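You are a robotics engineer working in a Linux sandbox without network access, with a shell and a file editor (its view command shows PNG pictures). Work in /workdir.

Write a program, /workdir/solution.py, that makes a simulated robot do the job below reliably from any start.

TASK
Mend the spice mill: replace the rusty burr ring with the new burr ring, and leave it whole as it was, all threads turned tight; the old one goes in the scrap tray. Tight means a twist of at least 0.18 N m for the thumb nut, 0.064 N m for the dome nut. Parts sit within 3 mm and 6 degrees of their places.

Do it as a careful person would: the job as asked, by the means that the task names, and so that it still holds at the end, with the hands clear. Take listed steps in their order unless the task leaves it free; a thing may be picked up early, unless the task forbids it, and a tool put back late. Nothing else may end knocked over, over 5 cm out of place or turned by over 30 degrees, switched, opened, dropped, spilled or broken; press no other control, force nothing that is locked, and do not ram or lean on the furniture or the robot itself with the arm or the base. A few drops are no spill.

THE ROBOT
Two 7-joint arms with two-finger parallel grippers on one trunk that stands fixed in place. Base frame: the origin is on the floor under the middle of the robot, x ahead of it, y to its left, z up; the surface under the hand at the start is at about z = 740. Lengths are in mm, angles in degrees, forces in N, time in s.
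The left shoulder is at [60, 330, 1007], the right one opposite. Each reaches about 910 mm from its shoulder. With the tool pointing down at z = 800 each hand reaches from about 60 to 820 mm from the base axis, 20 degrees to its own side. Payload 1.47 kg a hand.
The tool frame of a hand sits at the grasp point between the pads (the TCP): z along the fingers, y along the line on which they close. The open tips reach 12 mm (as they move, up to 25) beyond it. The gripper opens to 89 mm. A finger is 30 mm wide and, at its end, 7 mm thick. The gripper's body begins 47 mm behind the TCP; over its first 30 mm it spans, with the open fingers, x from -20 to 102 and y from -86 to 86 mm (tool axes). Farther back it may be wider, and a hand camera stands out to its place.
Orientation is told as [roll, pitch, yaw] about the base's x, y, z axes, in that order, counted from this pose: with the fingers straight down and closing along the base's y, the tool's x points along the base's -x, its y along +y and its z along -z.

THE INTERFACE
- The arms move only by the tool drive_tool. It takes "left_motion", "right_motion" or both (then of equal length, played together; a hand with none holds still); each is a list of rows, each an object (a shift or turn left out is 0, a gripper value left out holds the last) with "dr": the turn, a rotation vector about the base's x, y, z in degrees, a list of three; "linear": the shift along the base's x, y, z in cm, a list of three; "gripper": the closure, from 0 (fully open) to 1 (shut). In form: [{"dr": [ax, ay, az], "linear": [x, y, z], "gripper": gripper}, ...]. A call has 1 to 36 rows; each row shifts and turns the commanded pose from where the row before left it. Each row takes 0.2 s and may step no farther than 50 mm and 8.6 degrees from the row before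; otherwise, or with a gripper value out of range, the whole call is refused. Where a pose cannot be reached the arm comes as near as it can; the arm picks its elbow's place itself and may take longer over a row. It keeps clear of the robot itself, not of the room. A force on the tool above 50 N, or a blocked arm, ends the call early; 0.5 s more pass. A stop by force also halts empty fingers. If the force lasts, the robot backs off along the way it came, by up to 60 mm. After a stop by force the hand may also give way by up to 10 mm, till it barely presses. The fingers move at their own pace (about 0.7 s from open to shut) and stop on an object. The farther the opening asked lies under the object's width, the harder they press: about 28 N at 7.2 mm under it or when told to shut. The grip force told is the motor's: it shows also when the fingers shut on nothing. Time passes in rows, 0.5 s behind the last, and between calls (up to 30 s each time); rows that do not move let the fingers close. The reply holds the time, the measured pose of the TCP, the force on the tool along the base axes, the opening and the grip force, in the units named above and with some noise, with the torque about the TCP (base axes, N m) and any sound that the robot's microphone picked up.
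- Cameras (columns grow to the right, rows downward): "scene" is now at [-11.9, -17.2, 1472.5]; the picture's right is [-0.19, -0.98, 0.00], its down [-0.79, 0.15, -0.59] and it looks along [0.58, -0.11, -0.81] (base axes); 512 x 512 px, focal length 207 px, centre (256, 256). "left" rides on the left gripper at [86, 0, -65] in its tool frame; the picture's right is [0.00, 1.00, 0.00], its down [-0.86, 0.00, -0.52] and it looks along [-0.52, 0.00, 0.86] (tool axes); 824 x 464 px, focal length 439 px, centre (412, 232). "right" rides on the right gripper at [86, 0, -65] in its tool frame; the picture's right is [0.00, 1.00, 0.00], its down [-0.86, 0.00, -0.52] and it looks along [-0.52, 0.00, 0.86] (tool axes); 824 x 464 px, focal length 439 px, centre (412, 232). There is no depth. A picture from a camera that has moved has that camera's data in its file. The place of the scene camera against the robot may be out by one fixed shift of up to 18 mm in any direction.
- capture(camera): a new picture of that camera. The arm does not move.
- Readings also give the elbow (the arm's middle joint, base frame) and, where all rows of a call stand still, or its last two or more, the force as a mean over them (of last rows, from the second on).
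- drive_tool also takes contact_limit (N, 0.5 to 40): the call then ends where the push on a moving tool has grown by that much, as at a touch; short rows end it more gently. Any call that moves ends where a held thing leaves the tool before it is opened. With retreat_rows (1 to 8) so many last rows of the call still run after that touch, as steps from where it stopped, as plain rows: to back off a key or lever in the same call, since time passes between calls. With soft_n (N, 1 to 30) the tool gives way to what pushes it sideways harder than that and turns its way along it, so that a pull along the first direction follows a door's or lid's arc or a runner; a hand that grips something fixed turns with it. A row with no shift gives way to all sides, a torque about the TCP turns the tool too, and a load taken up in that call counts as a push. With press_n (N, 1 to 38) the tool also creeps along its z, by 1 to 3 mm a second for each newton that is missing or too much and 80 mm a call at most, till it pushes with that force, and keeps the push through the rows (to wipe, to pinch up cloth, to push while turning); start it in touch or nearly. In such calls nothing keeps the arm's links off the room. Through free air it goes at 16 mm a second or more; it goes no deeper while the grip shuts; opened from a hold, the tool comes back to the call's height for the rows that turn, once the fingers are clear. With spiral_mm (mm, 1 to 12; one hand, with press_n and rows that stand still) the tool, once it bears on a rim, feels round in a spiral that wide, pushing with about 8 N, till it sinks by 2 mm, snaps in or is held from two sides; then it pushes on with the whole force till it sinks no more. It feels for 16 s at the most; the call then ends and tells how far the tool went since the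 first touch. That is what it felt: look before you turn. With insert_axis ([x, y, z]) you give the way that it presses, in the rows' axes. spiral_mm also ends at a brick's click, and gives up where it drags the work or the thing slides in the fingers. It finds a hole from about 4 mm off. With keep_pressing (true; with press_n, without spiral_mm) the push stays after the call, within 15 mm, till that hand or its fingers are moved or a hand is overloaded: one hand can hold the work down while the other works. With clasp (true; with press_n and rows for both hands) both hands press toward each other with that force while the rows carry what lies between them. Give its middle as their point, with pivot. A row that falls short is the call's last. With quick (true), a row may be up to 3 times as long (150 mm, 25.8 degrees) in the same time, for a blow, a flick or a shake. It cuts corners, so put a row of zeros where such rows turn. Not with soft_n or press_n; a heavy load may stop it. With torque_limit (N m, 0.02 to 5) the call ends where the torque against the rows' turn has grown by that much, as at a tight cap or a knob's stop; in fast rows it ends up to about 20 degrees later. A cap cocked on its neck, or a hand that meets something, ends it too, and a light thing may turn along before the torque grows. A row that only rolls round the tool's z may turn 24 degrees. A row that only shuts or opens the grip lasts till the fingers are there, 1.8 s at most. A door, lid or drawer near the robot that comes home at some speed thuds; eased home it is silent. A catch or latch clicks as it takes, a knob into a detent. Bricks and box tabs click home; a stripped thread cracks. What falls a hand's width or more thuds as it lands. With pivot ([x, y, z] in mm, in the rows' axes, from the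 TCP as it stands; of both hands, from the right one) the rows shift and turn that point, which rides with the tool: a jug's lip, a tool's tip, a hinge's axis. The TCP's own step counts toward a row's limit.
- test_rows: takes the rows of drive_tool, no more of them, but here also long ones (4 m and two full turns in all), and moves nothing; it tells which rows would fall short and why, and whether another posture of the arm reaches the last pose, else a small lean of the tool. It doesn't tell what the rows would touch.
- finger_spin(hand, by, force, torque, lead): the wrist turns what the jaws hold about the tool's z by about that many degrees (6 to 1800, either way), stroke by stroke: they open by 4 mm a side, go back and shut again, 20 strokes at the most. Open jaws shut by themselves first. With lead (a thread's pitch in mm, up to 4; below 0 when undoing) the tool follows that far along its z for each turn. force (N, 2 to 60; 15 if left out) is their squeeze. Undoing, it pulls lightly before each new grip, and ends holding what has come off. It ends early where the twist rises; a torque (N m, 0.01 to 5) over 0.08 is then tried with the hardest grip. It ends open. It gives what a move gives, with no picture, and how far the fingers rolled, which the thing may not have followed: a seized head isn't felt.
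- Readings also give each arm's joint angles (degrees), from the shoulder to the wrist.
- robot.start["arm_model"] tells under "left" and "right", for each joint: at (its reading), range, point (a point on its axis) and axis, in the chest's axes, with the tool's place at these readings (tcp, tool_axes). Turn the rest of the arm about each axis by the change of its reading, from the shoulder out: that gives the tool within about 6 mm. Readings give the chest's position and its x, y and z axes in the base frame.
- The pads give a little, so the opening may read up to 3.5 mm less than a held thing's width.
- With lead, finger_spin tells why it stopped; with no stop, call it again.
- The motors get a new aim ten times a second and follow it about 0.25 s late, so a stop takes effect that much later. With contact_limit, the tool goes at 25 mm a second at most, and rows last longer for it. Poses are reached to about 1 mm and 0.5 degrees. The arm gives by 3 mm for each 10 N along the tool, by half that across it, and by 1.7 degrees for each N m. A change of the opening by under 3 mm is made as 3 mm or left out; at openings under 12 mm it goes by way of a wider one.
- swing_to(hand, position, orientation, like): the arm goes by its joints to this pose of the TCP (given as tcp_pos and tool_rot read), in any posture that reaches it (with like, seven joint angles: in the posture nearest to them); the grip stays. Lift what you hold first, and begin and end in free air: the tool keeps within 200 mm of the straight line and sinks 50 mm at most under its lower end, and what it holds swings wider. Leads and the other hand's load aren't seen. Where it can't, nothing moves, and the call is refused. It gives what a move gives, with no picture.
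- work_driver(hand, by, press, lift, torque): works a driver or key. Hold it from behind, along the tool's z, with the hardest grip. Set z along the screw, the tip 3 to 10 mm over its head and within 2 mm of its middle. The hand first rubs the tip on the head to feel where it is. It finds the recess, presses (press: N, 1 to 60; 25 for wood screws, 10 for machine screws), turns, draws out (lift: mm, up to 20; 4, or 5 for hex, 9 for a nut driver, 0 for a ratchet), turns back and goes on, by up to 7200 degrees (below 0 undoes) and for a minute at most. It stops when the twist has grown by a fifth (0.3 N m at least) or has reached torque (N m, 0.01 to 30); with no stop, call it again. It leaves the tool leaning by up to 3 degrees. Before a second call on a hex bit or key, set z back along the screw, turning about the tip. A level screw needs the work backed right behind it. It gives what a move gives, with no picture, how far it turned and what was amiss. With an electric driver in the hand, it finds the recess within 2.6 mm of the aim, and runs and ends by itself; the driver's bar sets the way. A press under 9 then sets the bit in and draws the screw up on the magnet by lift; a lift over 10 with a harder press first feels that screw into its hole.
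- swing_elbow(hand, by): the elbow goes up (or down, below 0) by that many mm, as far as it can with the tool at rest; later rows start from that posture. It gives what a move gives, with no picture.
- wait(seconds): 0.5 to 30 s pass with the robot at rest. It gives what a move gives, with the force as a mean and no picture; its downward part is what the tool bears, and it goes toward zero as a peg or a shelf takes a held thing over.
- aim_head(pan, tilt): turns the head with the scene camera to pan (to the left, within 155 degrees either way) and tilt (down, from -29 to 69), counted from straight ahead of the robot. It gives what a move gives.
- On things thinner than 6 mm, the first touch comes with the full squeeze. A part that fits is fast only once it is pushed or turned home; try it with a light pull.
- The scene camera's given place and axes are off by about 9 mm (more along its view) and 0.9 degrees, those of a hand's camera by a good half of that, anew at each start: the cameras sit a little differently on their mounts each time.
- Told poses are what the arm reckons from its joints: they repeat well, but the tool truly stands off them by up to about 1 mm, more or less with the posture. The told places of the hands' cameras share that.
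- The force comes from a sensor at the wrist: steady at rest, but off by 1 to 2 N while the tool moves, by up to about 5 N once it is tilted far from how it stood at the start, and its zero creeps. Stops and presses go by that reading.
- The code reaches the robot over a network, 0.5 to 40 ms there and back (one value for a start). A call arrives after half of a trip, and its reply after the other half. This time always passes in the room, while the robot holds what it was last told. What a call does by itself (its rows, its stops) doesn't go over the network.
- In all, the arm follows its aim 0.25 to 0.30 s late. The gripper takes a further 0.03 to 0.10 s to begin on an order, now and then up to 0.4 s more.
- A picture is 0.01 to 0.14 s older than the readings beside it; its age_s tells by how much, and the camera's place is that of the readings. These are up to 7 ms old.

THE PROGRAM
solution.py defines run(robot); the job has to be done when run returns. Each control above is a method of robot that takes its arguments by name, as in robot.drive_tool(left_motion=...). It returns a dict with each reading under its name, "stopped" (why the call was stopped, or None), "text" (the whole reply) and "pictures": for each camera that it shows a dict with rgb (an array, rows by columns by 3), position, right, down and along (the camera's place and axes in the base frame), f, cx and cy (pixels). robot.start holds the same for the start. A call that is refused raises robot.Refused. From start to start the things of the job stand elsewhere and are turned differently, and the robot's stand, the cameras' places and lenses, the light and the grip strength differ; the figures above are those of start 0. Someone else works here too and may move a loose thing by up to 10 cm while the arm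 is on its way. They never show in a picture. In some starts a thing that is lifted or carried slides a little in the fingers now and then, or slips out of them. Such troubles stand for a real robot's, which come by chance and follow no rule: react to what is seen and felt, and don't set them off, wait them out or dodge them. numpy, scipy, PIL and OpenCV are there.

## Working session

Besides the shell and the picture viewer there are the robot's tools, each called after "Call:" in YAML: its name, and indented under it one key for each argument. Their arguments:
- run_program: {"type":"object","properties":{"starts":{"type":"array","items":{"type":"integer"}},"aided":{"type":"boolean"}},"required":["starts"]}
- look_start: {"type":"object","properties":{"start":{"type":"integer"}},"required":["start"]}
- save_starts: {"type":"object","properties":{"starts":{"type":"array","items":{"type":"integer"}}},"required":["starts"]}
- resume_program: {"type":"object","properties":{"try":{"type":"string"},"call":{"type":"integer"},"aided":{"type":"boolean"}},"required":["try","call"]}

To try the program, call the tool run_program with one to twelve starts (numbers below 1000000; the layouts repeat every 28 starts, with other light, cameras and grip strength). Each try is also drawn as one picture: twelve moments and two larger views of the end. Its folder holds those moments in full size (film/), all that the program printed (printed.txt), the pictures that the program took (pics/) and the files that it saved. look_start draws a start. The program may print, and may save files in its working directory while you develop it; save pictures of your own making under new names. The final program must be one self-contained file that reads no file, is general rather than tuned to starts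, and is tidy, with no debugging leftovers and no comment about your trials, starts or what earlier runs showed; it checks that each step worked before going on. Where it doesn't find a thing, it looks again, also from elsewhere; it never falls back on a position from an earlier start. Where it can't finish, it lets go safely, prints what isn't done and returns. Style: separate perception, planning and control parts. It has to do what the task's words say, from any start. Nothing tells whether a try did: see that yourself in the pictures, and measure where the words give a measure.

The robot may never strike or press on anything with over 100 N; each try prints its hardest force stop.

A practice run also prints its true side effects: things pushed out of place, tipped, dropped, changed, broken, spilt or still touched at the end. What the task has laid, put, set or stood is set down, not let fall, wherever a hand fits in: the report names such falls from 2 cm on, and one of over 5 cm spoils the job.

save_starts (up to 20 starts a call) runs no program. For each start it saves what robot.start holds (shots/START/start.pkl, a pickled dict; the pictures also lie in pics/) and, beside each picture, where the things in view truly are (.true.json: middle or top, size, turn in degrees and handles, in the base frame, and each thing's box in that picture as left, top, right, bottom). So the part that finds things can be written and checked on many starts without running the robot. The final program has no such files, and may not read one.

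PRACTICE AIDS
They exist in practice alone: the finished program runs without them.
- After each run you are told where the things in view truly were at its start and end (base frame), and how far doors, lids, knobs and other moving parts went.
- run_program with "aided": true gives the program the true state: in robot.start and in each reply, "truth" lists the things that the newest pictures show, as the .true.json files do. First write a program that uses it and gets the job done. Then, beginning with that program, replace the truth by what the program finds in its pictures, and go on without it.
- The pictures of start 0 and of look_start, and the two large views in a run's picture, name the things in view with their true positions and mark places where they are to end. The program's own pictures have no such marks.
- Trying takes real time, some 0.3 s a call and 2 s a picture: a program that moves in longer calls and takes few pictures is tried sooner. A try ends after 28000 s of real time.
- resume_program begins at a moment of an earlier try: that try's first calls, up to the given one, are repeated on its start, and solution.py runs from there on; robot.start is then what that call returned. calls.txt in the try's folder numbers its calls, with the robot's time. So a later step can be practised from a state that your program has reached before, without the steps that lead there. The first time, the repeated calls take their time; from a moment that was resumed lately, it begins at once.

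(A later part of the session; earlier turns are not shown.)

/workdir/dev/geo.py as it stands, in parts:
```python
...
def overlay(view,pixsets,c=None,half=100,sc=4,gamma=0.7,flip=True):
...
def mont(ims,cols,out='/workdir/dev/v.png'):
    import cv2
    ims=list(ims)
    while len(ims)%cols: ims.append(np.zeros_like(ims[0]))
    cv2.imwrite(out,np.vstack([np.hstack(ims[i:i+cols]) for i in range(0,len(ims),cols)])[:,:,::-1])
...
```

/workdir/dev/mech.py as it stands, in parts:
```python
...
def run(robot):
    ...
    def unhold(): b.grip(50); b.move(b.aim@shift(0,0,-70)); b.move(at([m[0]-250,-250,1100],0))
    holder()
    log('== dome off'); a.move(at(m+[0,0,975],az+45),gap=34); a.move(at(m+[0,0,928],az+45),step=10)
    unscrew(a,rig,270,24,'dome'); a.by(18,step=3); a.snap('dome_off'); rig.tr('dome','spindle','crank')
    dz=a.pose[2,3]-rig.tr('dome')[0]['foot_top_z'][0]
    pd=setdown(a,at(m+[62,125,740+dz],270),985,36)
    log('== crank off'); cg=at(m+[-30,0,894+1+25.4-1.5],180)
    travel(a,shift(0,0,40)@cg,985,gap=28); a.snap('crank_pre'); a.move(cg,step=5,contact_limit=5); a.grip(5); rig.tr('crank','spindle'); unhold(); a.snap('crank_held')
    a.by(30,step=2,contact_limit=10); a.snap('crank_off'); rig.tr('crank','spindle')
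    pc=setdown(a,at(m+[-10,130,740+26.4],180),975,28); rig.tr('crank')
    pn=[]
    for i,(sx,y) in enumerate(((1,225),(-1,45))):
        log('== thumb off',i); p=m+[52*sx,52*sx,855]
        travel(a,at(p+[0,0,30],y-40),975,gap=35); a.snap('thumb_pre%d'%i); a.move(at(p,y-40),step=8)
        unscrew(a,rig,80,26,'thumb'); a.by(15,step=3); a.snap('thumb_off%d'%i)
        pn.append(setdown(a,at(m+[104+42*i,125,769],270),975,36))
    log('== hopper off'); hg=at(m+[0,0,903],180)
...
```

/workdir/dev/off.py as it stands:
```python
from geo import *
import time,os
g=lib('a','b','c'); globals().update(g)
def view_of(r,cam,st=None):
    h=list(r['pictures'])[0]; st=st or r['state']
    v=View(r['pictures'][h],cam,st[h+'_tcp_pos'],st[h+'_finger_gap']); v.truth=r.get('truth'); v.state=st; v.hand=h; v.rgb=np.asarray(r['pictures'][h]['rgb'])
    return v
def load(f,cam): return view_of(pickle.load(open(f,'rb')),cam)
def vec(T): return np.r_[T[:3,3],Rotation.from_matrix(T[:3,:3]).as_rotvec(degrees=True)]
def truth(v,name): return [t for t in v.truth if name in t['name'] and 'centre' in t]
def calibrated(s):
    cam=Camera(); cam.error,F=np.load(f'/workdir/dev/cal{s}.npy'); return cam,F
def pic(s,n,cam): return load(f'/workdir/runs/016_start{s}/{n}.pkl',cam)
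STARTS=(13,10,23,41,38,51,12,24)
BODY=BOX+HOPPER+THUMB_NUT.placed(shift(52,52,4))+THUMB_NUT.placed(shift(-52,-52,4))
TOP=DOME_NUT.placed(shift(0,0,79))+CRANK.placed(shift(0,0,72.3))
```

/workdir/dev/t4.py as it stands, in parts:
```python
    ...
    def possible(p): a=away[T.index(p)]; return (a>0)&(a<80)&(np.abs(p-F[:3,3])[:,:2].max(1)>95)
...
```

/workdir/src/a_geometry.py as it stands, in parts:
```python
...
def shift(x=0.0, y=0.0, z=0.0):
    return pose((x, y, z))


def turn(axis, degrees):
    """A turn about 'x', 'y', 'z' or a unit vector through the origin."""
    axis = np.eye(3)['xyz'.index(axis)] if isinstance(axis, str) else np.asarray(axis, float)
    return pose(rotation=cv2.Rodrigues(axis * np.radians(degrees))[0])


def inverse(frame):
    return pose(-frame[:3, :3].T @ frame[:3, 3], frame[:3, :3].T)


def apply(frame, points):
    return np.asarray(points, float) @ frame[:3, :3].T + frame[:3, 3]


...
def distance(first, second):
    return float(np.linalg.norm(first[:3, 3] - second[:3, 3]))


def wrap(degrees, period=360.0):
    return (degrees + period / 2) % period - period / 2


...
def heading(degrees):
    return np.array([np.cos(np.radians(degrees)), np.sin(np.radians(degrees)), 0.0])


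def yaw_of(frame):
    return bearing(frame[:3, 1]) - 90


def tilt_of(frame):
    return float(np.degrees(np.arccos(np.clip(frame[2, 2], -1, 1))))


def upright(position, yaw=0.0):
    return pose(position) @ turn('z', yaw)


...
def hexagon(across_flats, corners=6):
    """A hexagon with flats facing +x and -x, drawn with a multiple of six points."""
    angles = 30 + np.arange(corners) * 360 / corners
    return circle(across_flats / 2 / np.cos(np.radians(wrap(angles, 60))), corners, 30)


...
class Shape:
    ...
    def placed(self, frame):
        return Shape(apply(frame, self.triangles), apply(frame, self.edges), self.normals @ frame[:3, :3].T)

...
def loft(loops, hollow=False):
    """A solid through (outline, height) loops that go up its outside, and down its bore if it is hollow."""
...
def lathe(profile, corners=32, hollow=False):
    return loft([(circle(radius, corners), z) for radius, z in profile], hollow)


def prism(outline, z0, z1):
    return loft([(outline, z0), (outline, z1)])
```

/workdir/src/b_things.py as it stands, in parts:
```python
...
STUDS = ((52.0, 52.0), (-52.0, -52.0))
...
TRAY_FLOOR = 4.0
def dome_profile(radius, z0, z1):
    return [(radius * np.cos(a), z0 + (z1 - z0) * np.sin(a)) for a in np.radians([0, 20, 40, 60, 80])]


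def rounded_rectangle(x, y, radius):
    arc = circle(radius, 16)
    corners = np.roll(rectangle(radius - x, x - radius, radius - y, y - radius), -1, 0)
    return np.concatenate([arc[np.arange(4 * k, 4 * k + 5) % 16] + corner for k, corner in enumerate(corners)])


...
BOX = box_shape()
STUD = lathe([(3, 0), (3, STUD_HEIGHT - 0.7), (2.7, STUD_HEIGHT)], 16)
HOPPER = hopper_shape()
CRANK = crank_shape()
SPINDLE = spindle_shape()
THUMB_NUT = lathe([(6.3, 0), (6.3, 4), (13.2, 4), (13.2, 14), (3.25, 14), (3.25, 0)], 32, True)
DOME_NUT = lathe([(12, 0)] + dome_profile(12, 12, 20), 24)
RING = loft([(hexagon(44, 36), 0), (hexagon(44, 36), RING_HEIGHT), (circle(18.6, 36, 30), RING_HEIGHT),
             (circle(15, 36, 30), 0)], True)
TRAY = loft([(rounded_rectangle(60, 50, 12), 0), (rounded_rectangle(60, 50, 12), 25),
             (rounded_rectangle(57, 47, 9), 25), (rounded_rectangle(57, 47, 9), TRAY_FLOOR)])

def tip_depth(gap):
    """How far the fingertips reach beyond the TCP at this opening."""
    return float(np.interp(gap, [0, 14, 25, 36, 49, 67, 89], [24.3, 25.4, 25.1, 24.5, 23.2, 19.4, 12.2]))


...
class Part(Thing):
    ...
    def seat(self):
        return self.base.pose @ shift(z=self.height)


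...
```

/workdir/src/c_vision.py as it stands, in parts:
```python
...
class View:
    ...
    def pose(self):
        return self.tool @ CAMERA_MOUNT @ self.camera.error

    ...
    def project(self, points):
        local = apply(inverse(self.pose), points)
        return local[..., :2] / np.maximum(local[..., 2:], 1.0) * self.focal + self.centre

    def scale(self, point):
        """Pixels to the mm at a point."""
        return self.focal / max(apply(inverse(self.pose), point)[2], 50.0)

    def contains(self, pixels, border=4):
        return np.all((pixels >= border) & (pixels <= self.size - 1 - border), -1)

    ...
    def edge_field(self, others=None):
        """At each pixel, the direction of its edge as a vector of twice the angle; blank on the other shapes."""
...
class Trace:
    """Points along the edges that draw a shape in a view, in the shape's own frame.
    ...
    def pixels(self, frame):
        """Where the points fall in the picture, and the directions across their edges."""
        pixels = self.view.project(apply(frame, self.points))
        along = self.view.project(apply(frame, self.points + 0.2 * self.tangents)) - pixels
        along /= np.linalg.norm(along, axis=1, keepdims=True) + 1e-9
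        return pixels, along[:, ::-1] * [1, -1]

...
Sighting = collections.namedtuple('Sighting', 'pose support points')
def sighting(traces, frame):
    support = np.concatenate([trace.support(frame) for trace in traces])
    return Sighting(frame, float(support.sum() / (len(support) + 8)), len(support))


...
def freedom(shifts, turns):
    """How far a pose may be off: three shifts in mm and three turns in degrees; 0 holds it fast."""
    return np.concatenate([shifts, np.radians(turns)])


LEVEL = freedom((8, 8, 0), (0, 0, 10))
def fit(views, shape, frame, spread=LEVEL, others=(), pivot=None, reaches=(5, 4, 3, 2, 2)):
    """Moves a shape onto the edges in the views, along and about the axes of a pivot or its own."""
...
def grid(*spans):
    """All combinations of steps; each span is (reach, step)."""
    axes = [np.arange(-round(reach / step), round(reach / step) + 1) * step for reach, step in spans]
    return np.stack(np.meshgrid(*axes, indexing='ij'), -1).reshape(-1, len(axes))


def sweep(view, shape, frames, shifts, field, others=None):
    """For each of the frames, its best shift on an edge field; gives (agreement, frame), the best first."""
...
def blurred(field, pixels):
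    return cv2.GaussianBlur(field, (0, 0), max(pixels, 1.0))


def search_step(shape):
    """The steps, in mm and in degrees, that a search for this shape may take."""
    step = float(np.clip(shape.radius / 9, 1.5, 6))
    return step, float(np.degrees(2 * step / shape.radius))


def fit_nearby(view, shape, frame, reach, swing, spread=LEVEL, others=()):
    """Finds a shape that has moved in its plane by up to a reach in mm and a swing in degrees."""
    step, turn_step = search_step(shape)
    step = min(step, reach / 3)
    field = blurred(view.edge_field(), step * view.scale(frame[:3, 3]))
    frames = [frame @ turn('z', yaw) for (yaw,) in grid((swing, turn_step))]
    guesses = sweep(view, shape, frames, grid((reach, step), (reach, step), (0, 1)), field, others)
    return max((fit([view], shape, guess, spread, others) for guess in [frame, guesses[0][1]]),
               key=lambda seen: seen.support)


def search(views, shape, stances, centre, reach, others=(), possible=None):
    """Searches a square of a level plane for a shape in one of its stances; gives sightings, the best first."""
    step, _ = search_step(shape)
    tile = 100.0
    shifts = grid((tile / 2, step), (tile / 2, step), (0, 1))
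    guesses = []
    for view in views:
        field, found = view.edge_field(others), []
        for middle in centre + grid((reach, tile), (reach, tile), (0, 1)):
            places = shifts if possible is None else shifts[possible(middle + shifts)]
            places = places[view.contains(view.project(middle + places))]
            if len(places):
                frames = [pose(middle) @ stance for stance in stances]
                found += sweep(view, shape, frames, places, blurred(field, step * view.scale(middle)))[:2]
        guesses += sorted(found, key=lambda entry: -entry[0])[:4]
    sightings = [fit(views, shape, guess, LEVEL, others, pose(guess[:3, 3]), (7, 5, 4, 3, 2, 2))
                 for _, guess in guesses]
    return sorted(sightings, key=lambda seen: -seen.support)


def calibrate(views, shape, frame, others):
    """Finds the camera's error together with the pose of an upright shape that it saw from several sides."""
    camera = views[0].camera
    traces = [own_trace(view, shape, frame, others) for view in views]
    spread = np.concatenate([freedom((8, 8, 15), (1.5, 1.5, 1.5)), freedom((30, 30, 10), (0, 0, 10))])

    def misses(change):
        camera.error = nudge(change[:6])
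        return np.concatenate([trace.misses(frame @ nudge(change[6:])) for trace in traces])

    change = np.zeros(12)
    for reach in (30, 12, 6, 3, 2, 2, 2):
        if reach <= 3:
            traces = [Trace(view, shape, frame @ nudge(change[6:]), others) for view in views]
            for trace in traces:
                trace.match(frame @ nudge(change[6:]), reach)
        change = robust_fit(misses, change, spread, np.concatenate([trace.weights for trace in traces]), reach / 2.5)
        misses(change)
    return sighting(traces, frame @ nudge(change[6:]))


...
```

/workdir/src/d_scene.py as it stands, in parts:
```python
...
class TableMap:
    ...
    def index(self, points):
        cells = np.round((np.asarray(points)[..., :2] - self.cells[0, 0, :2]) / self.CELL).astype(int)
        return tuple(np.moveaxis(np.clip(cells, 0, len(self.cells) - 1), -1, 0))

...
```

View /workdir/dev/v.png

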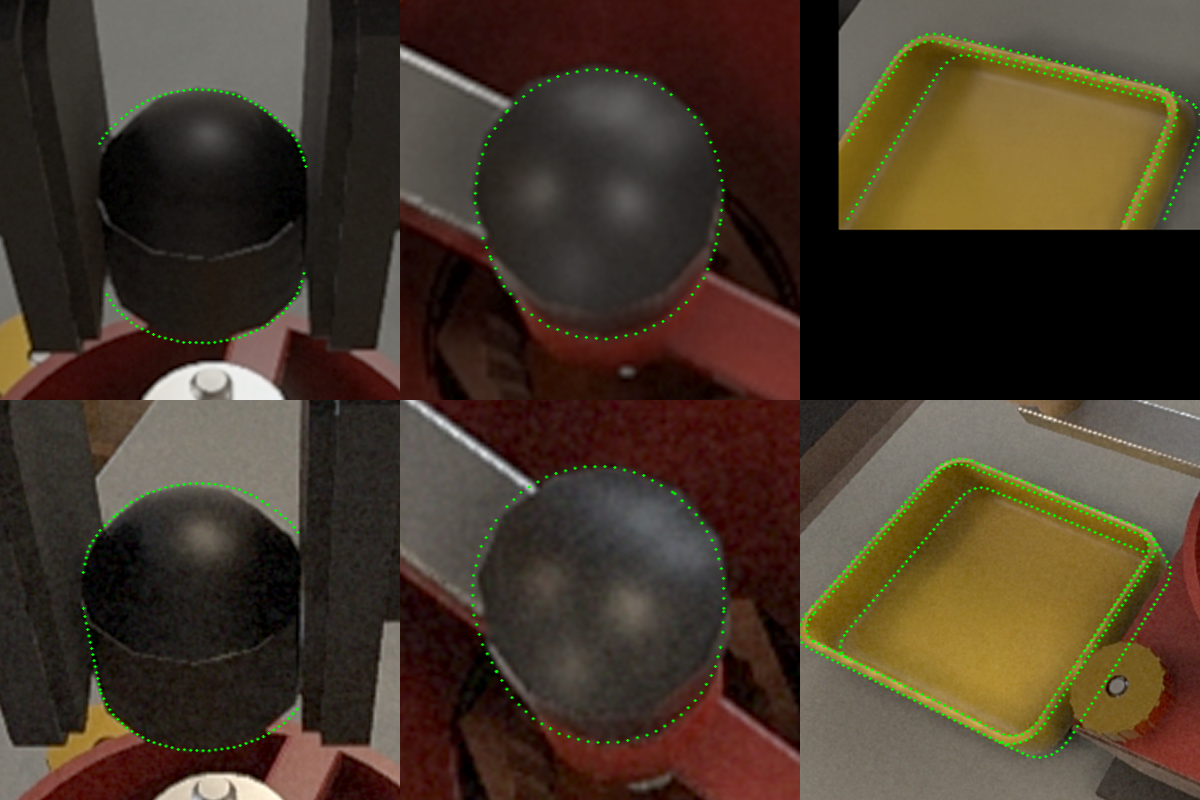

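```bash
cd /workdir; python - <<'EOF'
import re
p='src/b_things.py'; s=open(p).read()
a=s.index("TRAY = loft("); b=s.index("\n\n\ndef tip_depth")
s=s[:a]+"""TRAY = loft([(rounded_rectangle(60 - inset, 50 - inset, 12.5 - inset), z) for inset, z in (
    (9, 0), (4, 1.5), (1, 5), (0, 10), (0, 25), (3, 25), (3, 12), (4, 8), (7, 5), (11, TRAY_FLOOR))])"""+s[b:]
open(p,'w').write(s)
p='src/c_vision.py'; s=open(p).read()
a=s.index("def fit_nearby("); b=s.index("def search(views")
s=s[:a]+'''def fit_among(view, shape, frame, trials, shifts, spread, others, pivot=None):
    """Fits a shape where it is expected, unless one of the trial frames at one of the shifts is clearly better."""
    step = np.linalg.norm(shifts[1] - shifts[0])
    field = blurred(view.edge_field(), 0.8 * step * view.scale(frame[:3, 3]))
    guesses = sweep(view, shape, trials, shifts, field, others)[:3]
    expected = fit([view], shape, frame, spread, others, pivot)
    best = max((fit([view], shape, guess, spread, others, pivot) for _, guess in guesses), key=lambda seen: seen.support)
    return best if best.support > expected.support + 0.04 else expected


def fit_nearby(view, shape, frame, reach, swing, others, spread=LEVEL):
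    """Finds a shape that may have moved on its level by a reach in mm and a swing in degrees."""
    step, turn_step = search_step(shape)
    step = min(step, reach / 4)
    trials = [frame @ turn('z', yaw) for (yaw,) in grid((swing, turn_step))]
    return fit_among(view, shape, frame, trials, grid((reach, step), (reach, step), (0, 1)), spread, others)


def fit_in_hand(view, shape, frame, others):
    """Finds a held shape that may have slid or swung between the pads."""
    pads = view.tool @ shift(z=17)
    trials = [pads @ turn('y', swing) @ inverse(pads) @ frame for (swing,) in grid((16, 4))]
    shifts = grid((9, 1), (0, 1), (9, 1)) @ pads[:3, :3].T
    return fit_among(view, shape, frame, trials, shifts, freedom((3, 0.7, 3), (0.7, 4, 0.7)), others, pads)


'''+s[b:]
open(p,'w').write(s)
EOF
cd dev; python t4.py | sed 's/.*| \([0-9]* scrap\)/\1/'; cat > t7.py <<'EOF'
from off import *
def tpose(t,h): return upright([*t['centre'][:2],t['centre'][2]-h/2],t['yaw'])
vs=[]
for s in STARTS:
    cam,F=calibrated(s); v=pic(s,'dome_off',cam); vs.append((v,tpose(truth(v,'dome')[0],20)))
for rb,rc,zc,top in ((12,12,12,20),(11.8,11.6,12,20),(11.75,11.3,12,20),(11.75,11.3,12,19.5),(11.75,11.0,12,20),(11.6,11.3,12,20)):
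  for crease in (0,1):
    sh=lathe([(rb,0),(rb,zc-.1)]+([] if crease else [])+dome_profile(rc,zc,top),24) if crease else lathe([(rb,0),(rb,zc)]+dome_profile(rc,zc,top)[1:],24)
    o=[]
    for v,P in vs:
        r=fit_in_hand(v,sh,P,[]); o.append(np.r_[(inverse(v.tool)@r.pose)[:3,3]-(inverse(v.tool)@P)[:3,3],tilt_of(r.pose),r.support])
    print(rb,rc,zc,top,crease,np.mean(o,0),np.std(o,0))
EOF
python t7.py
```

```text
13 scrap [-0.3 -0.5] yaw 0.1 sup 0.69 1290 false 0.45 1238 4.1s | 
10 scrap [-1.   0.6] yaw 1.1 sup 0.67 1089 false 0.39 745 4.1s | 
23 scrap [0.1 0.7] yaw 0.3 sup 0.67 1337 false 0.38 1058 4.3s | 
41 scrap [-2.2  0.6] yaw -0.2 sup 0.69 1216 false 0.46 1170 3.9s | 
38 scrap [-0.4  0.3] yaw 0.6 sup 0.69 1091 false 0.34 1022 3.8s | 
51 scrap [0.8 1. ] yaw 2.0 sup 0.53 1244 false 0.37 986 4.4s | 
12 scrap [0.4 4.1] yaw -0.5 sup 0.54 1150 false 0.47 984 3.8s | 
24 scrap [-1.  -2.7] yaw -0.2 sup 0.54 1234 false 0.43 970 3.8s | 
1 scrap [1.6 2.2] yaw 2.4 sup 0.49 1064 false 0.39 915 4.1s | 
4 scrap [ 0.8 -1.7] yaw 0.4 sup 0.60 1048 false 0.33 959 4.2s | 
16 scrap [-0.2 -0.1] yaw 2.3 sup 0.54 866 false 0.45 898 4.2s | 
17 scrap [-0.3  0.8] yaw -0.2 sup 0.65 1064 false 0.40 1020 4.2s | 
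22 scrap [0.  3.8] yaw -0.2 sup 0.58 1095 false 0.38 1187 4.2s | 
26 scrap [1.  1.3] yaw -2.4 sup 0.48 1053 false 0.35 1016 4.3s | 
12 12 12 20 0 [-2.1   0.22  2.09  2.06  0.66] [0.8  0.5  0.66 1.84 0.03]
12 12 12 20 1 [-2.1   0.22  2.09  2.06  0.66] [0.8  0.5  0.65 1.84 0.03]
11.8 11.6 12 20 0 [-1.    0.23  0.8   1.1   0.71] [0.63 0.53 0.56 0.48 0.04]
11.8 11.6 12 20 1 [-0.64  0.22  0.72  1.68  0.68] [0.66 0.53 0.75 0.75 0.02]
11.75 11.3 12 20 0 [-0.45  0.21  0.21  0.96  0.72] [0.44 0.49 0.59 0.47 0.05]
11.75 11.3 12 20 1 [ 0.03  0.19 -0.1   1.86  0.67] [0.58 0.5  0.62 0.96 0.05]
11.75 11.3 12 19.5 0 [ 0.35  0.12 -0.62  2.48  0.69] [1.27 0.41 1.47 3.49 0.07]
11.75 11.3 12 19.5 1 [ 0.26  0.2  -0.48  1.41  0.67] [0.6  0.53 0.64 0.79 0.04]
11.75 11.0 12 20 0 [-0.14  0.2  -0.27  1.1   0.74] [0.46 0.5  0.69 0.59 0.05]
11.75 11.0 12 20 1 [ 0.32  0.27 -0.4   1.8   0.66] [0.67 0.5  0.59 0.74 0.06]
11.6 11.3 12 20 0 [ 0.02  0.22 -0.29  0.84  0.72] [0.59 0.52 0.48 0.4  0.05]
11.6 11.3 12 20 1 [ 0.44  0.18 -0.52  1.53  0.67] [0.62 0.49 0.87 0.93 0.03]
```

```bash
cd /workdir; python - <<'EOF'
p='src/b_things.py'; s=open(p).read()
s=s.replace("DOME_NUT = lathe([(12, 0)] + dome_profile(12, 12, 20), 24)","DOME_NUT = lathe([(11.7, 0), (11.7, 12)] + dome_profile(11.2, 12, 20)[1:], 24)")
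open(p,'w').write(s)
p='src/c_vision.py'; s=open(p).read()
a=s.index("def search(views"); b=s.index("def calibrate(")
s=s[:a]+'''def best_of(sightings):
    return max(sightings, key=lambda seen: seen.support, default=Sighting(None, 0.0, 0))


def search(views, shape, stances, centre, reach, others=(), possible=None):
    """Searches a square of a level plane for a shape in one of its stances; gives the best sighting."""
    step, _ = search_step(shape)
    tile = 100.0
    shifts = grid((tile / 2, step), (tile / 2, step), (0, 1))
    guesses = []
    for view in views:
        field, found = view.edge_field(others), []
        for middle in centre + grid((reach, tile), (reach, tile), (0, 1)):
            places = shifts if possible is None else shifts[possible(middle + shifts)]
            places = places[view.contains(view.project(middle + places))]
            if len(places):
                frames = [pose(middle) @ stance for stance in stances]
                found += sweep(view, shape, frames, places, blurred(field, step * view.scale(middle)))[:2]
        guesses += [guess for _, guess in sorted(found, key=lambda entry: -entry[0])[:4]]

    def settle(guess, reaches):
        return fit(views, shape, guess, LEVEL, others, pose(guess[:3, 3]), reaches)

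    best = best_of(settle(guess, (7, 5, 4, 3, 2, 2)) for guess in guesses)
    if best.pose is None:
        return best
    return best_of(settle(pose(side) @ best.pose, (3, 3, 2, 2)) for side in grid((3, 3), (3, 3), (0, 1)))


'''+s[b:]
s=s.replace("best = max((fit([view], shape, guess, spread, others, pivot) for _, guess in guesses), key=lambda seen: seen.support)","best = best_of(fit([view], shape, guess, spread, others, pivot) for _, guess in guesses)")
open(p,'w').write(s)
EOF
cd dev; cat > t8.py <<'EOF'
from off import *
rng=np.random.default_rng(0)
SH={'dome':(DOME_NUT,20),'thumb':(THUMB_NUT,14),'new':(RING,26),'rusty':(RING,26),'hopper':(HOPPER,72),'crank':(CRANK,40),'spindle':(SPINDLE,0)}
def tp(t,k):
    P=upright([*t['centre'][:2],t['centre'][2]-SH[k][1]/2],t['yaw']+180)
    if k=='crank': P=P@shift(40.5,0,0)
    if k=='spindle': P[2,3]=822
    return P
def world(v,F):
    W=[('box',BOX,F)]+[('stud',STUD,F@shift(*s)) for s in STUDS]
    for k in SH: W+=[(k,SH[k][0],tp(t,k)) for t in truth(v,k)]
    return W
print('mill refits')
for n in ('crank_pre','thumb_pre0','thumb_pre1','hop_pre','old_pre','socket','new_top','new_over','hop_top','hop_mid','thumb0_over','thumb1_over','crank_over','dome_over'):
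    o=[]
    for s in STARTS:
        try: cam,F=calibrated(s); v=pic(s,n,cam)
        except FileNotFoundError: continue
        W=world(v,F); b=truth(v,'mill box')
        if not b: continue
        B=upright([*b[0]['centre'][:2],822],b[0]['yaw']+180)
        on=[k for k,sh,P in W if k=='hopper' and distance(P,B)<4]
        body=BOX+STUD.placed(shift(*STUDS[0]))+STUD.placed(shift(*STUDS[1]))
        if on: body=body+HOPPER
        oth=[sh.placed(P) for k,sh,P in W if k not in ('box','stud') and not (k=='hopper' and on)]
        r=fit_nearby(v,body,F@shift(*rng.uniform(-2,2,2)),5,0,oth)
        o.append('%s %.1f %.2f/%d'%((r.pose[:2,3]-B[:2,3]).round(1),wrap(yaw_of(r.pose)-yaw_of(B)),r.support,r.points))
    print(n,*o,sep=' | ')
print('spindle')
for n in ('socket','socket2','new_top','new_done','hop_top','hop_done','shank','crank_over','dome_over'):
    o=[]
    for s in STARTS:
        try: cam,F=calibrated(s); v=pic(s,n,cam)
        except FileNotFoundError: continue
        W=world(v,F); t=truth(v,'spindle')
        if not t or t[0]['tilt']>5: continue
        P=tp(t[0],'spindle'); oth=[sh.placed(Q) for k,sh,Q in W if k!='spindle']
        r=fit_nearby(v,SPINDLE,F,6,0,oth)
        o.append('%s t%d %.2f/%d'%((r.pose[:2,3]-P[:2,3]).round(1),t[0]['tilt'],r.support,r.points))
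    print(n,*o,sep=' | ')
print('table')
for n,k in (('new_table','new'),('hop_table','hopper'),('thumb0_table','thumb'),('thumb1_table','thumb'),('crank_table','crank'),('dome_table','dome'),('tray','rusty')):
    o=[]
    for s in STARTS:
        try: cam,F=calibrated(s); v=pic(s,n,cam)
        except FileNotFoundError: continue
        W=world(v,F); ts=truth(v,k)
        if not ts: continue
        t=min(ts,key=lambda t:np.linalg.norm(np.array(t['centre'])-v.tool[:3,3])); P=tp(t,k)
        if t['tilt']>5 or P[2,3]>750: continue
        oth=[sh.placed(Q) for kk,sh,Q in W if distance(P,Q)>.1]
        r=fit_nearby(v,SH[k][0],P@shift(*rng.uniform(-6,6,2)),10,0 if k in('dome','thumb') else 10,oth)
        f=fit_nearby(v,SH[k][0],P@shift(*(-heading(yaw_of(v.tool)-yaw_of(P))*-45)[:2]),10,0 if k in('dome','thumb') else 10,oth)
        o.append('%s %.0f %.2f/%d f%.2f'%((r.pose[:2,3]-P[:2,3]).round(1),wrap(yaw_of(r.pose)-yaw_of(P)),r.support,r.points,f.support))
    print(n,*o,sep=' | ')
EOF
python t8.py | sed 's/\[ */[/g; s/  */ /g; s/ \]/]/g' | cut -c1-260
```

```text
mill refits
crank_pre | [0. 0.] 0.2 0.72/172 | [0.1 0.1] 0.2 0.72/176 | [0.2 0.5] 0.4 0.72/161 | [-1. 0.1] -0.2 0.75/167 | [0.1 0.3] -0.1 0.67/163 | [-0. -0.3] 0.3 0.74/164 | [-0.6 1.3] -0.3 0.74/173 | [-0.2 0.4] 0.3 0.70/176
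thumb_pre0 | [-0.6 0.1] 0.2 0.54/195 | [-1.1 0.1] -0.0 0.55/206 | [-1.2 -0.3] 0.1 0.53/190 | [-1. 0.5] -0.6 0.49/190 | [-0.4 0.4] 0.3 0.51/195 | [-0.4 -0.1] 0.1 0.54/194 | [-1.1 2.2] -0.8 0.49/191 | [0. 0.6] 0.2 0.57/202
thumb_pre1 | [0.6 -0.1] 0.2 0.59/196 | [0.3 0.1] 0.0 0.60/205 | [-0. 0.6] 0.1 0.54/191 | [-0.3 -0.3] -0.3 0.62/192 | [-0.1 0.3] 0.1 0.55/195 | [0.2 -0.1] 0.2 0.56/197 | [0.7 0.8] -0.6 0.62/197 | [-0.6 0.9] 0.3 0.55/205
hop_pre | [0.3 0.2] 0.2 0.74/262 | [-0.1 0.1] -0.1 0.71/257 | [-1.3 -0.8] -0.3 0.76/255 | [-0.8 -0.5] -0.2 0.59/265 | [-0.4 0.3] -0.2 0.75/241 | [-0.4 1.5] -0.5 0.73/233 | [-0.7 0.8] 0.2 0.70/263
old_pre | [0.2 0.1] 0.1 0.91/231 | [0. 0.1] 0.0 0.90/272 | [-0.3 -0.] -0.3 0.62/235 | [-0.2 0.7] 0.0 0.88/237 | [-0.1 0.] -0.2 0.88/232 | [-0.8 1.7] -0.5 0.85/245 | [-0.2 0.5] -0.1 0.86/229
socket | [0.2 -0.2] 0.1 0.87/293 | [-0. 0.1] 0.0 0.87/336 | [-0.3 -0.7] -0.3 0.60/293 | [-0.3 0.8] -0.0 0.83/310 | [-0.2 0.] -0.2 0.86/295 | [-0.9 2.] -0.5 0.81/326 | [-0.2 0.4] -0.1 0.85/298
new_top | [-0.1 -0.1] 0.1 0.87/242 | [0.3 0.3] 0.0 0.87/291 | [2.7 0.4] -12.0 0.58/12 | [-0.1 0.7] -0.0 0.82/246 | [-0.3 0.7] -0.1 0.86/239
new_over | [-0.1 0.2] 0.1 0.85/207 | [0.2 -0.] -0.0 0.82/181 | [0.9 -0.7] -0.2 0.64/169 | [-0.3 0.5] 0.0 0.84/217 | [-0.5 0.6] -0.1 0.83/215
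hop_top | [-0.2 -0.3] 0.1 0.75/105 | [0.1 0.1] 0.0 0.64/67 | [-0.1 -1.3] -0.2 0.25/8 | [1.8 -0.1] 0.3 0.34/14 | [-0.7 0.7] -0.1 0.64/112
hop_mid | [-0.2 -0.3] 0.1 0.74/100 | [-0.3 0.1] -0.0 0.63/100 | [-2.5 -1.7] 0.1 0.26/86 | [-0.6 0.6] -0.0 0.68/73 | [-0.5 0.7] -0.1 0.61/102
thumb0_over | [0.2 0.8] 0.0 0.47/157 | [0. -0.3] -0.0 0.62/155 | [-2.2 -2.4] -0.4 0.60/212 | [-0.5 0.4] -0.1 0.52/155 | [-0.4 0.1] -0.1 0.64/158
thumb1_over | [0.2 0.8] -0.0 0.45/161 | [0.2 -0.7] -0.2 0.45/156 | [-0.3 -0.4] -0.4 0.48/155 | [-1.1 1.1] 0.0 0.51/155
crank_over | [0.5 -0.8] -0.3 0.73/206 | [0.5 0.5] -0.6 0.75/197 | [-1.3 0.5] 0.3 0.67/175 | [0.5 0.1] -0.0 0.68/180
dome_over | [0.2 -0.9] -0.2 0.71/258 | [0.5 0.5] -0.7 0.71/251 | [-1.3 0.6] 0.1 0.66/211 | [0.3 0.] -0.2 0.69/238
spindle
socket | [0.2 -0.1] t0 0.63/179 | [0.2 0.2] t0 0.64/175 | [-1.3 0.3] t0 0.61/196 | [177.1 -105.9] t1 0.32/187 | [-0. -0.3] t0 0.65/184 | [-1.3 1.7] t0 0.62/170 | [-0.1 -0.4] t0 0.62/190
socket2 | [0.7 -0.4] t0 0.59/244 | [0.4 -0.1] t0 0.60/241 | [-1.6 1.1] t0 0.67/260 | [177.2 -106.3] t1 0.23/265 | [0.3 -0.6] t0 0.65/256 | [-0.8 1.8] t0 0.56/239 | [0.3 -0.6] t0 0.58/254
new_top | [0.1 0.] t0 0.63/143 | [-0.3 0.6] t0 0.61/151 | [180.6 -105.8] t1 0.35/139 | [-0.2 -0.1] t0 0.59/145
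new_done | [-0.1 -0.2] t0 0.54/190 | [-0.3 0.4] t0 0.51/165 | [176.4 -105.7] t1 0.40/190 | [0.1 -0.3] t0 0.54/172
hop_top | [-3. 0.3] t1 0.00/0 | [-0.1 -0.5] t0 0.00/0
hop_done | [0.9 -0.2] t1 0.71/122 | [0.9 0.1] t0 0.71/126 | [-5. -5.8] t1 0.41/19 | [0.6 -0.3] t0 0.68/141
shank | [0.4 0.2] t0 0.67/145 | [0.5 0.3] t0 0.69/132 | [-4.1 -5.8] t2 0.25/16 | [0.2 -0.] t0 0.67/150
crank_over | [0.5 0.] t0 0.65/152 | [0.5 0.3] t0 0.67/143 | [1.9 -1.2] t2 0.41/8 | [-0. 0.3] t0 0.68/74
dome_over | [-0.3 0.4] t0 0.65/134 | [-0.1 0.7] t0 0.62/100 | [1.9 1.] t2 0.31/10 | [0.2 -0.7] t0 0.45/83
table
new_table | [0.1 -0.2] 0 0.66/433 f0.12 | [0.4 -0.2] -0 0.65/433 f0.20 | [-0. 0.8] 1 0.80/231 f0.15 | [0.2 0.1] -0 0.64/451 f0.15 | [0.6 0.5] 0 0.59/438 f0.23
hop_table | [-0.2 -0.] 0 0.72/378 f0.26 | [-0.2 -0.5] 0 0.73/372 f0.32 | [0.6 -0.] 0 0.47/374 f0.28 | [0. -0.1] 0 0.72/324 f0.27 | [0.1 0.5] 0 0.71/376 f0.30
thumb0_table | [-0.2 -1.1] -2 0.65/163 f0.11 | [0.7 -2.3] 1 0.76/175 f0.16 | [-0.3 0.3] 1 0.55/170 f0.10 | [-0.7 -0.4] -1 0.61/169 f0.15
thumb1_table | [0.6 -0.3] -1 0.65/165 f0.16 | [-0.1 0.3] -1 0.63/161 f0.12 | [-0.1 0.2] 0 0.53/171 f0.07 | [-0.2 0.2] 1 0.58/167 f0.15
crank_table | [0.4 -0.2] 0 0.84/419 f0.26 | [0.5 0.5] -0 0.80/419 f0.29 | [0.5 0.6] -0 0.80/424 f0.34
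dome_table | [0.5 -0.] 1 0.76/92 f0.36 | [0.4 -0.3] -3 0.79/89 f0.30 | [-0.3 0.2] -5 0.74/94 f0.35
tray | [0.5 0.1] -0 0.83/366 f0.29 | [0.4 0.5] -0 0.80/363 f0.36 | [-1.1 0.4] -0 0.80/389 f0.28 | [-0.3 -0.2] -0 0.77/391 f0.28 | [-0.2 -0.3] -0 0.80/379 f0.28 | [-1.4 1.1] -1 0.83/359 f0.29 | [0.1 -0.2] -0 0.80/373 f0.34
```

```bash
cd /workdir/dev; cat > t9.py <<'EOF'
from off import *
SHANK=prism(hexagon(8.4),73,78.2)
ims=[]
for s in STARTS:
    cam,F=calibrated(s); vs=[pic(s,f'cal{i}',cam) for i in range(5)]; t=time.time()
    oth=[BODY.placed(F),DOME_NUT.placed(F@shift(z=79))]; seat=F@shift(z=72)
    fields=[blurred(v.edge_field(),4) for v in vs]
    sc=[sum(sweep(v,CRANK,[seat@turn('z',y)],np.zeros((1,3)),f,oth)[0][0] for v,f in zip(vs,fields)) for y in range(0,360,3)]
    y=3*int(np.argmax(sc)); r=fit(vs,CRANK,seat@turn('z',y),freedom((1,1,1),(0.5,4,5)),oth,reaches=(10,7,5,3,2,2))
    print(s,'crank',y,np.sort(sc)[::-1][[0,10]],vec(inverse(seat)@r.pose),'%.2f'%r.support,truth(vs[0],'crank')[0]['yaw'],'%.1fs'%(time.time()-t))
    for n in ('shank','hop_done','crank_off','socket2'):
        try: v=pic(s,n,cam)
        except FileNotFoundError: continue
        tt=truth(v,'spindle')
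        if not tt or tt[0]['tilt']>2 or s==41: continue
        oth=[HOPPER.placed(F)] if n!='socket2' else []
        P=fit_nearby(v,SPINDLE,F,4,0,oth,freedom((3,3,0),(0,0,0))).pose
        o2=oth+[lathe([(3,78.2),(3,90.5)]).placed(P)]
        rs=[fit([v],SHANK,P@turn('z',y),freedom((1,1,0.5),(0,0,6)),o2,reaches=(3,2,2,2)) for y in range(0,60,10)]
        b=best_of(rs)
        print('    ',n,'err %.1f'%wrap(yaw_of(b.pose)-tt[0]['yaw'],60),[(round(wrap(yaw_of(r.pose)-tt[0]['yaw'],60)),round(r.support,2)) for r in rs],b.points)
        if n=='shank': ims.append(overlay(v,[Trace(v,SHANK,b.pose,o2).pixels(b.pose)[0]],v.project(apply(P,[0,0,78])),40,3.5))
mont(ims,4)
EOF
python t9.py
```

```text
13 crank 0 [1.84 0.24] [-0.01  0.31  0.7  -0.12 -2.82  0.15] 0.77 -180.0 1.3s
     shank err -2.1 [(-2, 0.6), (7, 0.6), (17, 0.52), (28, 0.47), (-23, 0.52), (-10, 0.56)] 55
     hop_done err -2.9 [(-3, 0.62), (7, 0.6), (16, 0.54), (28, 0.51), (-22, 0.5), (-10, 0.56)] 50
     crank_off err -2.4 [(-2, 0.7), (6, 0.63), (17, 0.52), (30, 0.42), (-21, 0.51), (-7, 0.64)] 59
     socket2 err 4.7 [(0, 0.6), (5, 0.64), (18, 0.46), (28, 0.47), (-22, 0.48), (-11, 0.57)] 54
10 crank 0 [1.63 0.22] [ 0.01  0.14  0.5   0.38 -2.57  0.03] 0.75 -180.0 0.9s
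     shank err -1.7 [(-2, 0.62), (6, 0.61), (16, 0.51), (27, 0.47), (-22, 0.47), (-12, 0.55)] 55
     hop_done err -3.0 [(-3, 0.62), (6, 0.61), (15, 0.53), (28, 0.51), (-22, 0.51), (-10, 0.58)] 53
     crank_off err -2.1 [(-2, 0.64), (4, 0.59), (18, 0.46), (27, 0.48), (-22, 0.49), (-9, 0.54)] 58
     socket2 err -0.9 [(-1, 0.64), (4, 0.61), (16, 0.51), (26, 0.52), (-24, 0.53), (-12, 0.53)] 45
23 crank 0 [1.74 0.26] [-0.06  0.14  0.61  0.37 -2.78 -0.01] 0.77 -180.0 0.9s
     crank_off err 19.6 [(20, 0.29), (28, 0.28), (-22, 0.26), (-11, 0.28), (-1, 0.25), (9, 0.23)] 57
41 crank 0 [1.73 0.27] [ 0.09 -0.04  0.61  0.25 -2.61 -0.07] 0.80 -180.0 0.9s
38 crank 0 [1.94 0.27] [-0.24  0.1   0.15  0.27 -2.36  0.  ] 0.66 -180.0 1.3s
     shank err 18.9 [(19, 0.34), (-29, 0.3), (-20, 0.28), (-9, 0.31), (-2, 0.31), (12, 0.29)] 59
     hop_done err -20.0 [(-20, 0.26), (-10, 0.22), (-1, 0.2), (10, 0.22), (20, 0.2), (-30, 0.24)] 48
     crank_off err -13.3 [(-23, 0.26), (-13, 0.27), (-4, 0.23), (6, 0.19), (18, 0.19), (27, 0.21)] 62
     socket2 err 6.4 [(-24, 0.12), (-12, 0.13), (-3, 0.15), (6, 0.16), (17, 0.16), (27, 0.13)] 57
51 crank 0 [1.98 0.28] [-0.04  0.16  0.6   0.14 -2.76  0.06] 0.74 -180.0 1.3s
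     crank_off err -2.5 [(-3, 0.65), (2, 0.63), (14, 0.46), (26, 0.4), (-25, 0.42), (-13, 0.48)] 62
     socket2 err -3.1 [(-3, 0.66), (1, 0.64), (14, 0.5), (24, 0.47), (-24, 0.53), (-14, 0.54)] 48
12 crank 0 [1.93 0.23] [ 0.05  0.16  0.59  0.13 -2.6   0.08] 0.72 -180.0 1.4s
     crank_off err 0.2 [(0, 0.62), (5, 0.59), (17, 0.5), (29, 0.49), (-22, 0.52), (-6, 0.59)] 57
     socket2 err -9.9 [(-1, 0.4), (7, 0.42), (22, 0.4), (-30, 0.42), (-19, 0.39), (-10, 0.42)] 53
24 crank 0 [1.61 0.23] [ 0.09  0.03  0.68  0.32 -2.77 -0.04] 0.77 -180.0 1.4s
     shank err 3.5 [(-6, 0.6), (4, 0.6), (15, 0.49), (24, 0.49), (-25, 0.5), (-13, 0.54)] 58
     hop_done err -5.1 [(-5, 0.61), (3, 0.6), (11, 0.56), (23, 0.55), (-26, 0.51), (-13, 0.53)] 55
     crank_off err 3.0 [(-2, 0.64), (3, 0.67), (13, 0.54), (25, 0.46), (-25, 0.5), (-12, 0.5)] 60
     socket2 err -3.9 [(-4, 0.64), (3, 0.62), (13, 0.5), (25, 0.47), (-23, 0.5), (-15, 0.54)] 56
```

View /workdir/dev/v.png

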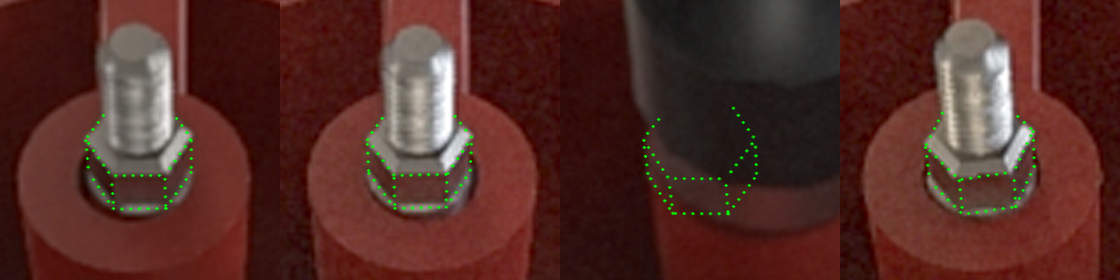

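```bash
cd /workdir/dev; cat > t10.py <<'EOF'
from off import *
D=[]
for s,ns in ((13,('shank','hop_done','crank_off')),(10,('shank','hop_done','crank_off')),(24,('shank','hop_done','crank_off')),(51,('crank_off',)),(12,('crank_off',))):
    cam,F=calibrated(s)
    for n in ns:
        v=pic(s,n,cam); oth=[HOPPER.placed(F)]
        P=fit_nearby(v,SPINDLE,F,4,0,oth,freedom((3,3,0),(0,0,0))).pose
        D.append((v,P,oth+[lathe([(3,78.2),(3,90.5)]).placed(P)],truth(v,'spindle')[0]['yaw']))
for af in (7.4,7.7,8.0,8.2):
    for top in (78.0,78.5,79):
        SH=prism(hexagon(af),73.5,top); e=[];su=[]
        for v,P,o,y0 in D:
            b=best_of(fit([v],SH,P@turn('z',y),freedom((1,1,0.5),(0,0,6)),o,reaches=(3,2,2,2)) for y in range(3,60,10))
            e.append(wrap(yaw_of(b.pose)-y0,60)); su.append(b.support)
        print(af,top,np.round(e,0),'%.3f'%np.mean(su))
EOF
python t10.py
```

```text
7.4 78.0 [-0. 11.  0. -8.  0.  1. -3.  6.  4. -0. -6.] 0.586
7.4 78.5 [ 21.  -9.   1. -10.   1.   0.  -2.   8.  -0.  -2.  -7.] 0.556
7.4 79 [ 0.  1.  1. 11. -0.  0.  6.  7. -1. -1.  2.] 0.529
7.7 78.0 [ 0.  1.  0. -1.  1.  1.  6.  7.  5. -1. -7.] 0.584
7.7 78.5 [ -8.   1.   0.  -9. -11.  -0.   6.   8.  -2.  -2.  -6.] 0.569
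7.7 79 [ 19. -19.   1.  -1.  10.  -1.  -3.   8.  -4.  -3.  -6.] 0.532
8.0 78.0 [-1.  1.  0. -1. -0.  0.  6. -2.  7. -2.  2.] 0.628
8.0 78.5 [-0.  0. -0.  1.  8. -0.  5. -4. -0. -2.  2.] 0.599
8.0 79 [-1. 10. -0.  1. -1. -0.  5. -3. -1. -1.  2.] 0.555
8.2 78.0 [-0.  1. -0. -1.  0. -1. -2. -2. -1. -1.  2.] 0.671
8.2 78.5 [ 0.  0. -0. -1. -1.  0.  5.  6. -0. -0.  2.] 0.634
8.2 79 [-0. -8. -1. -9. -9.  0. -4. -4. -0. -1.  1.] 0.595
```

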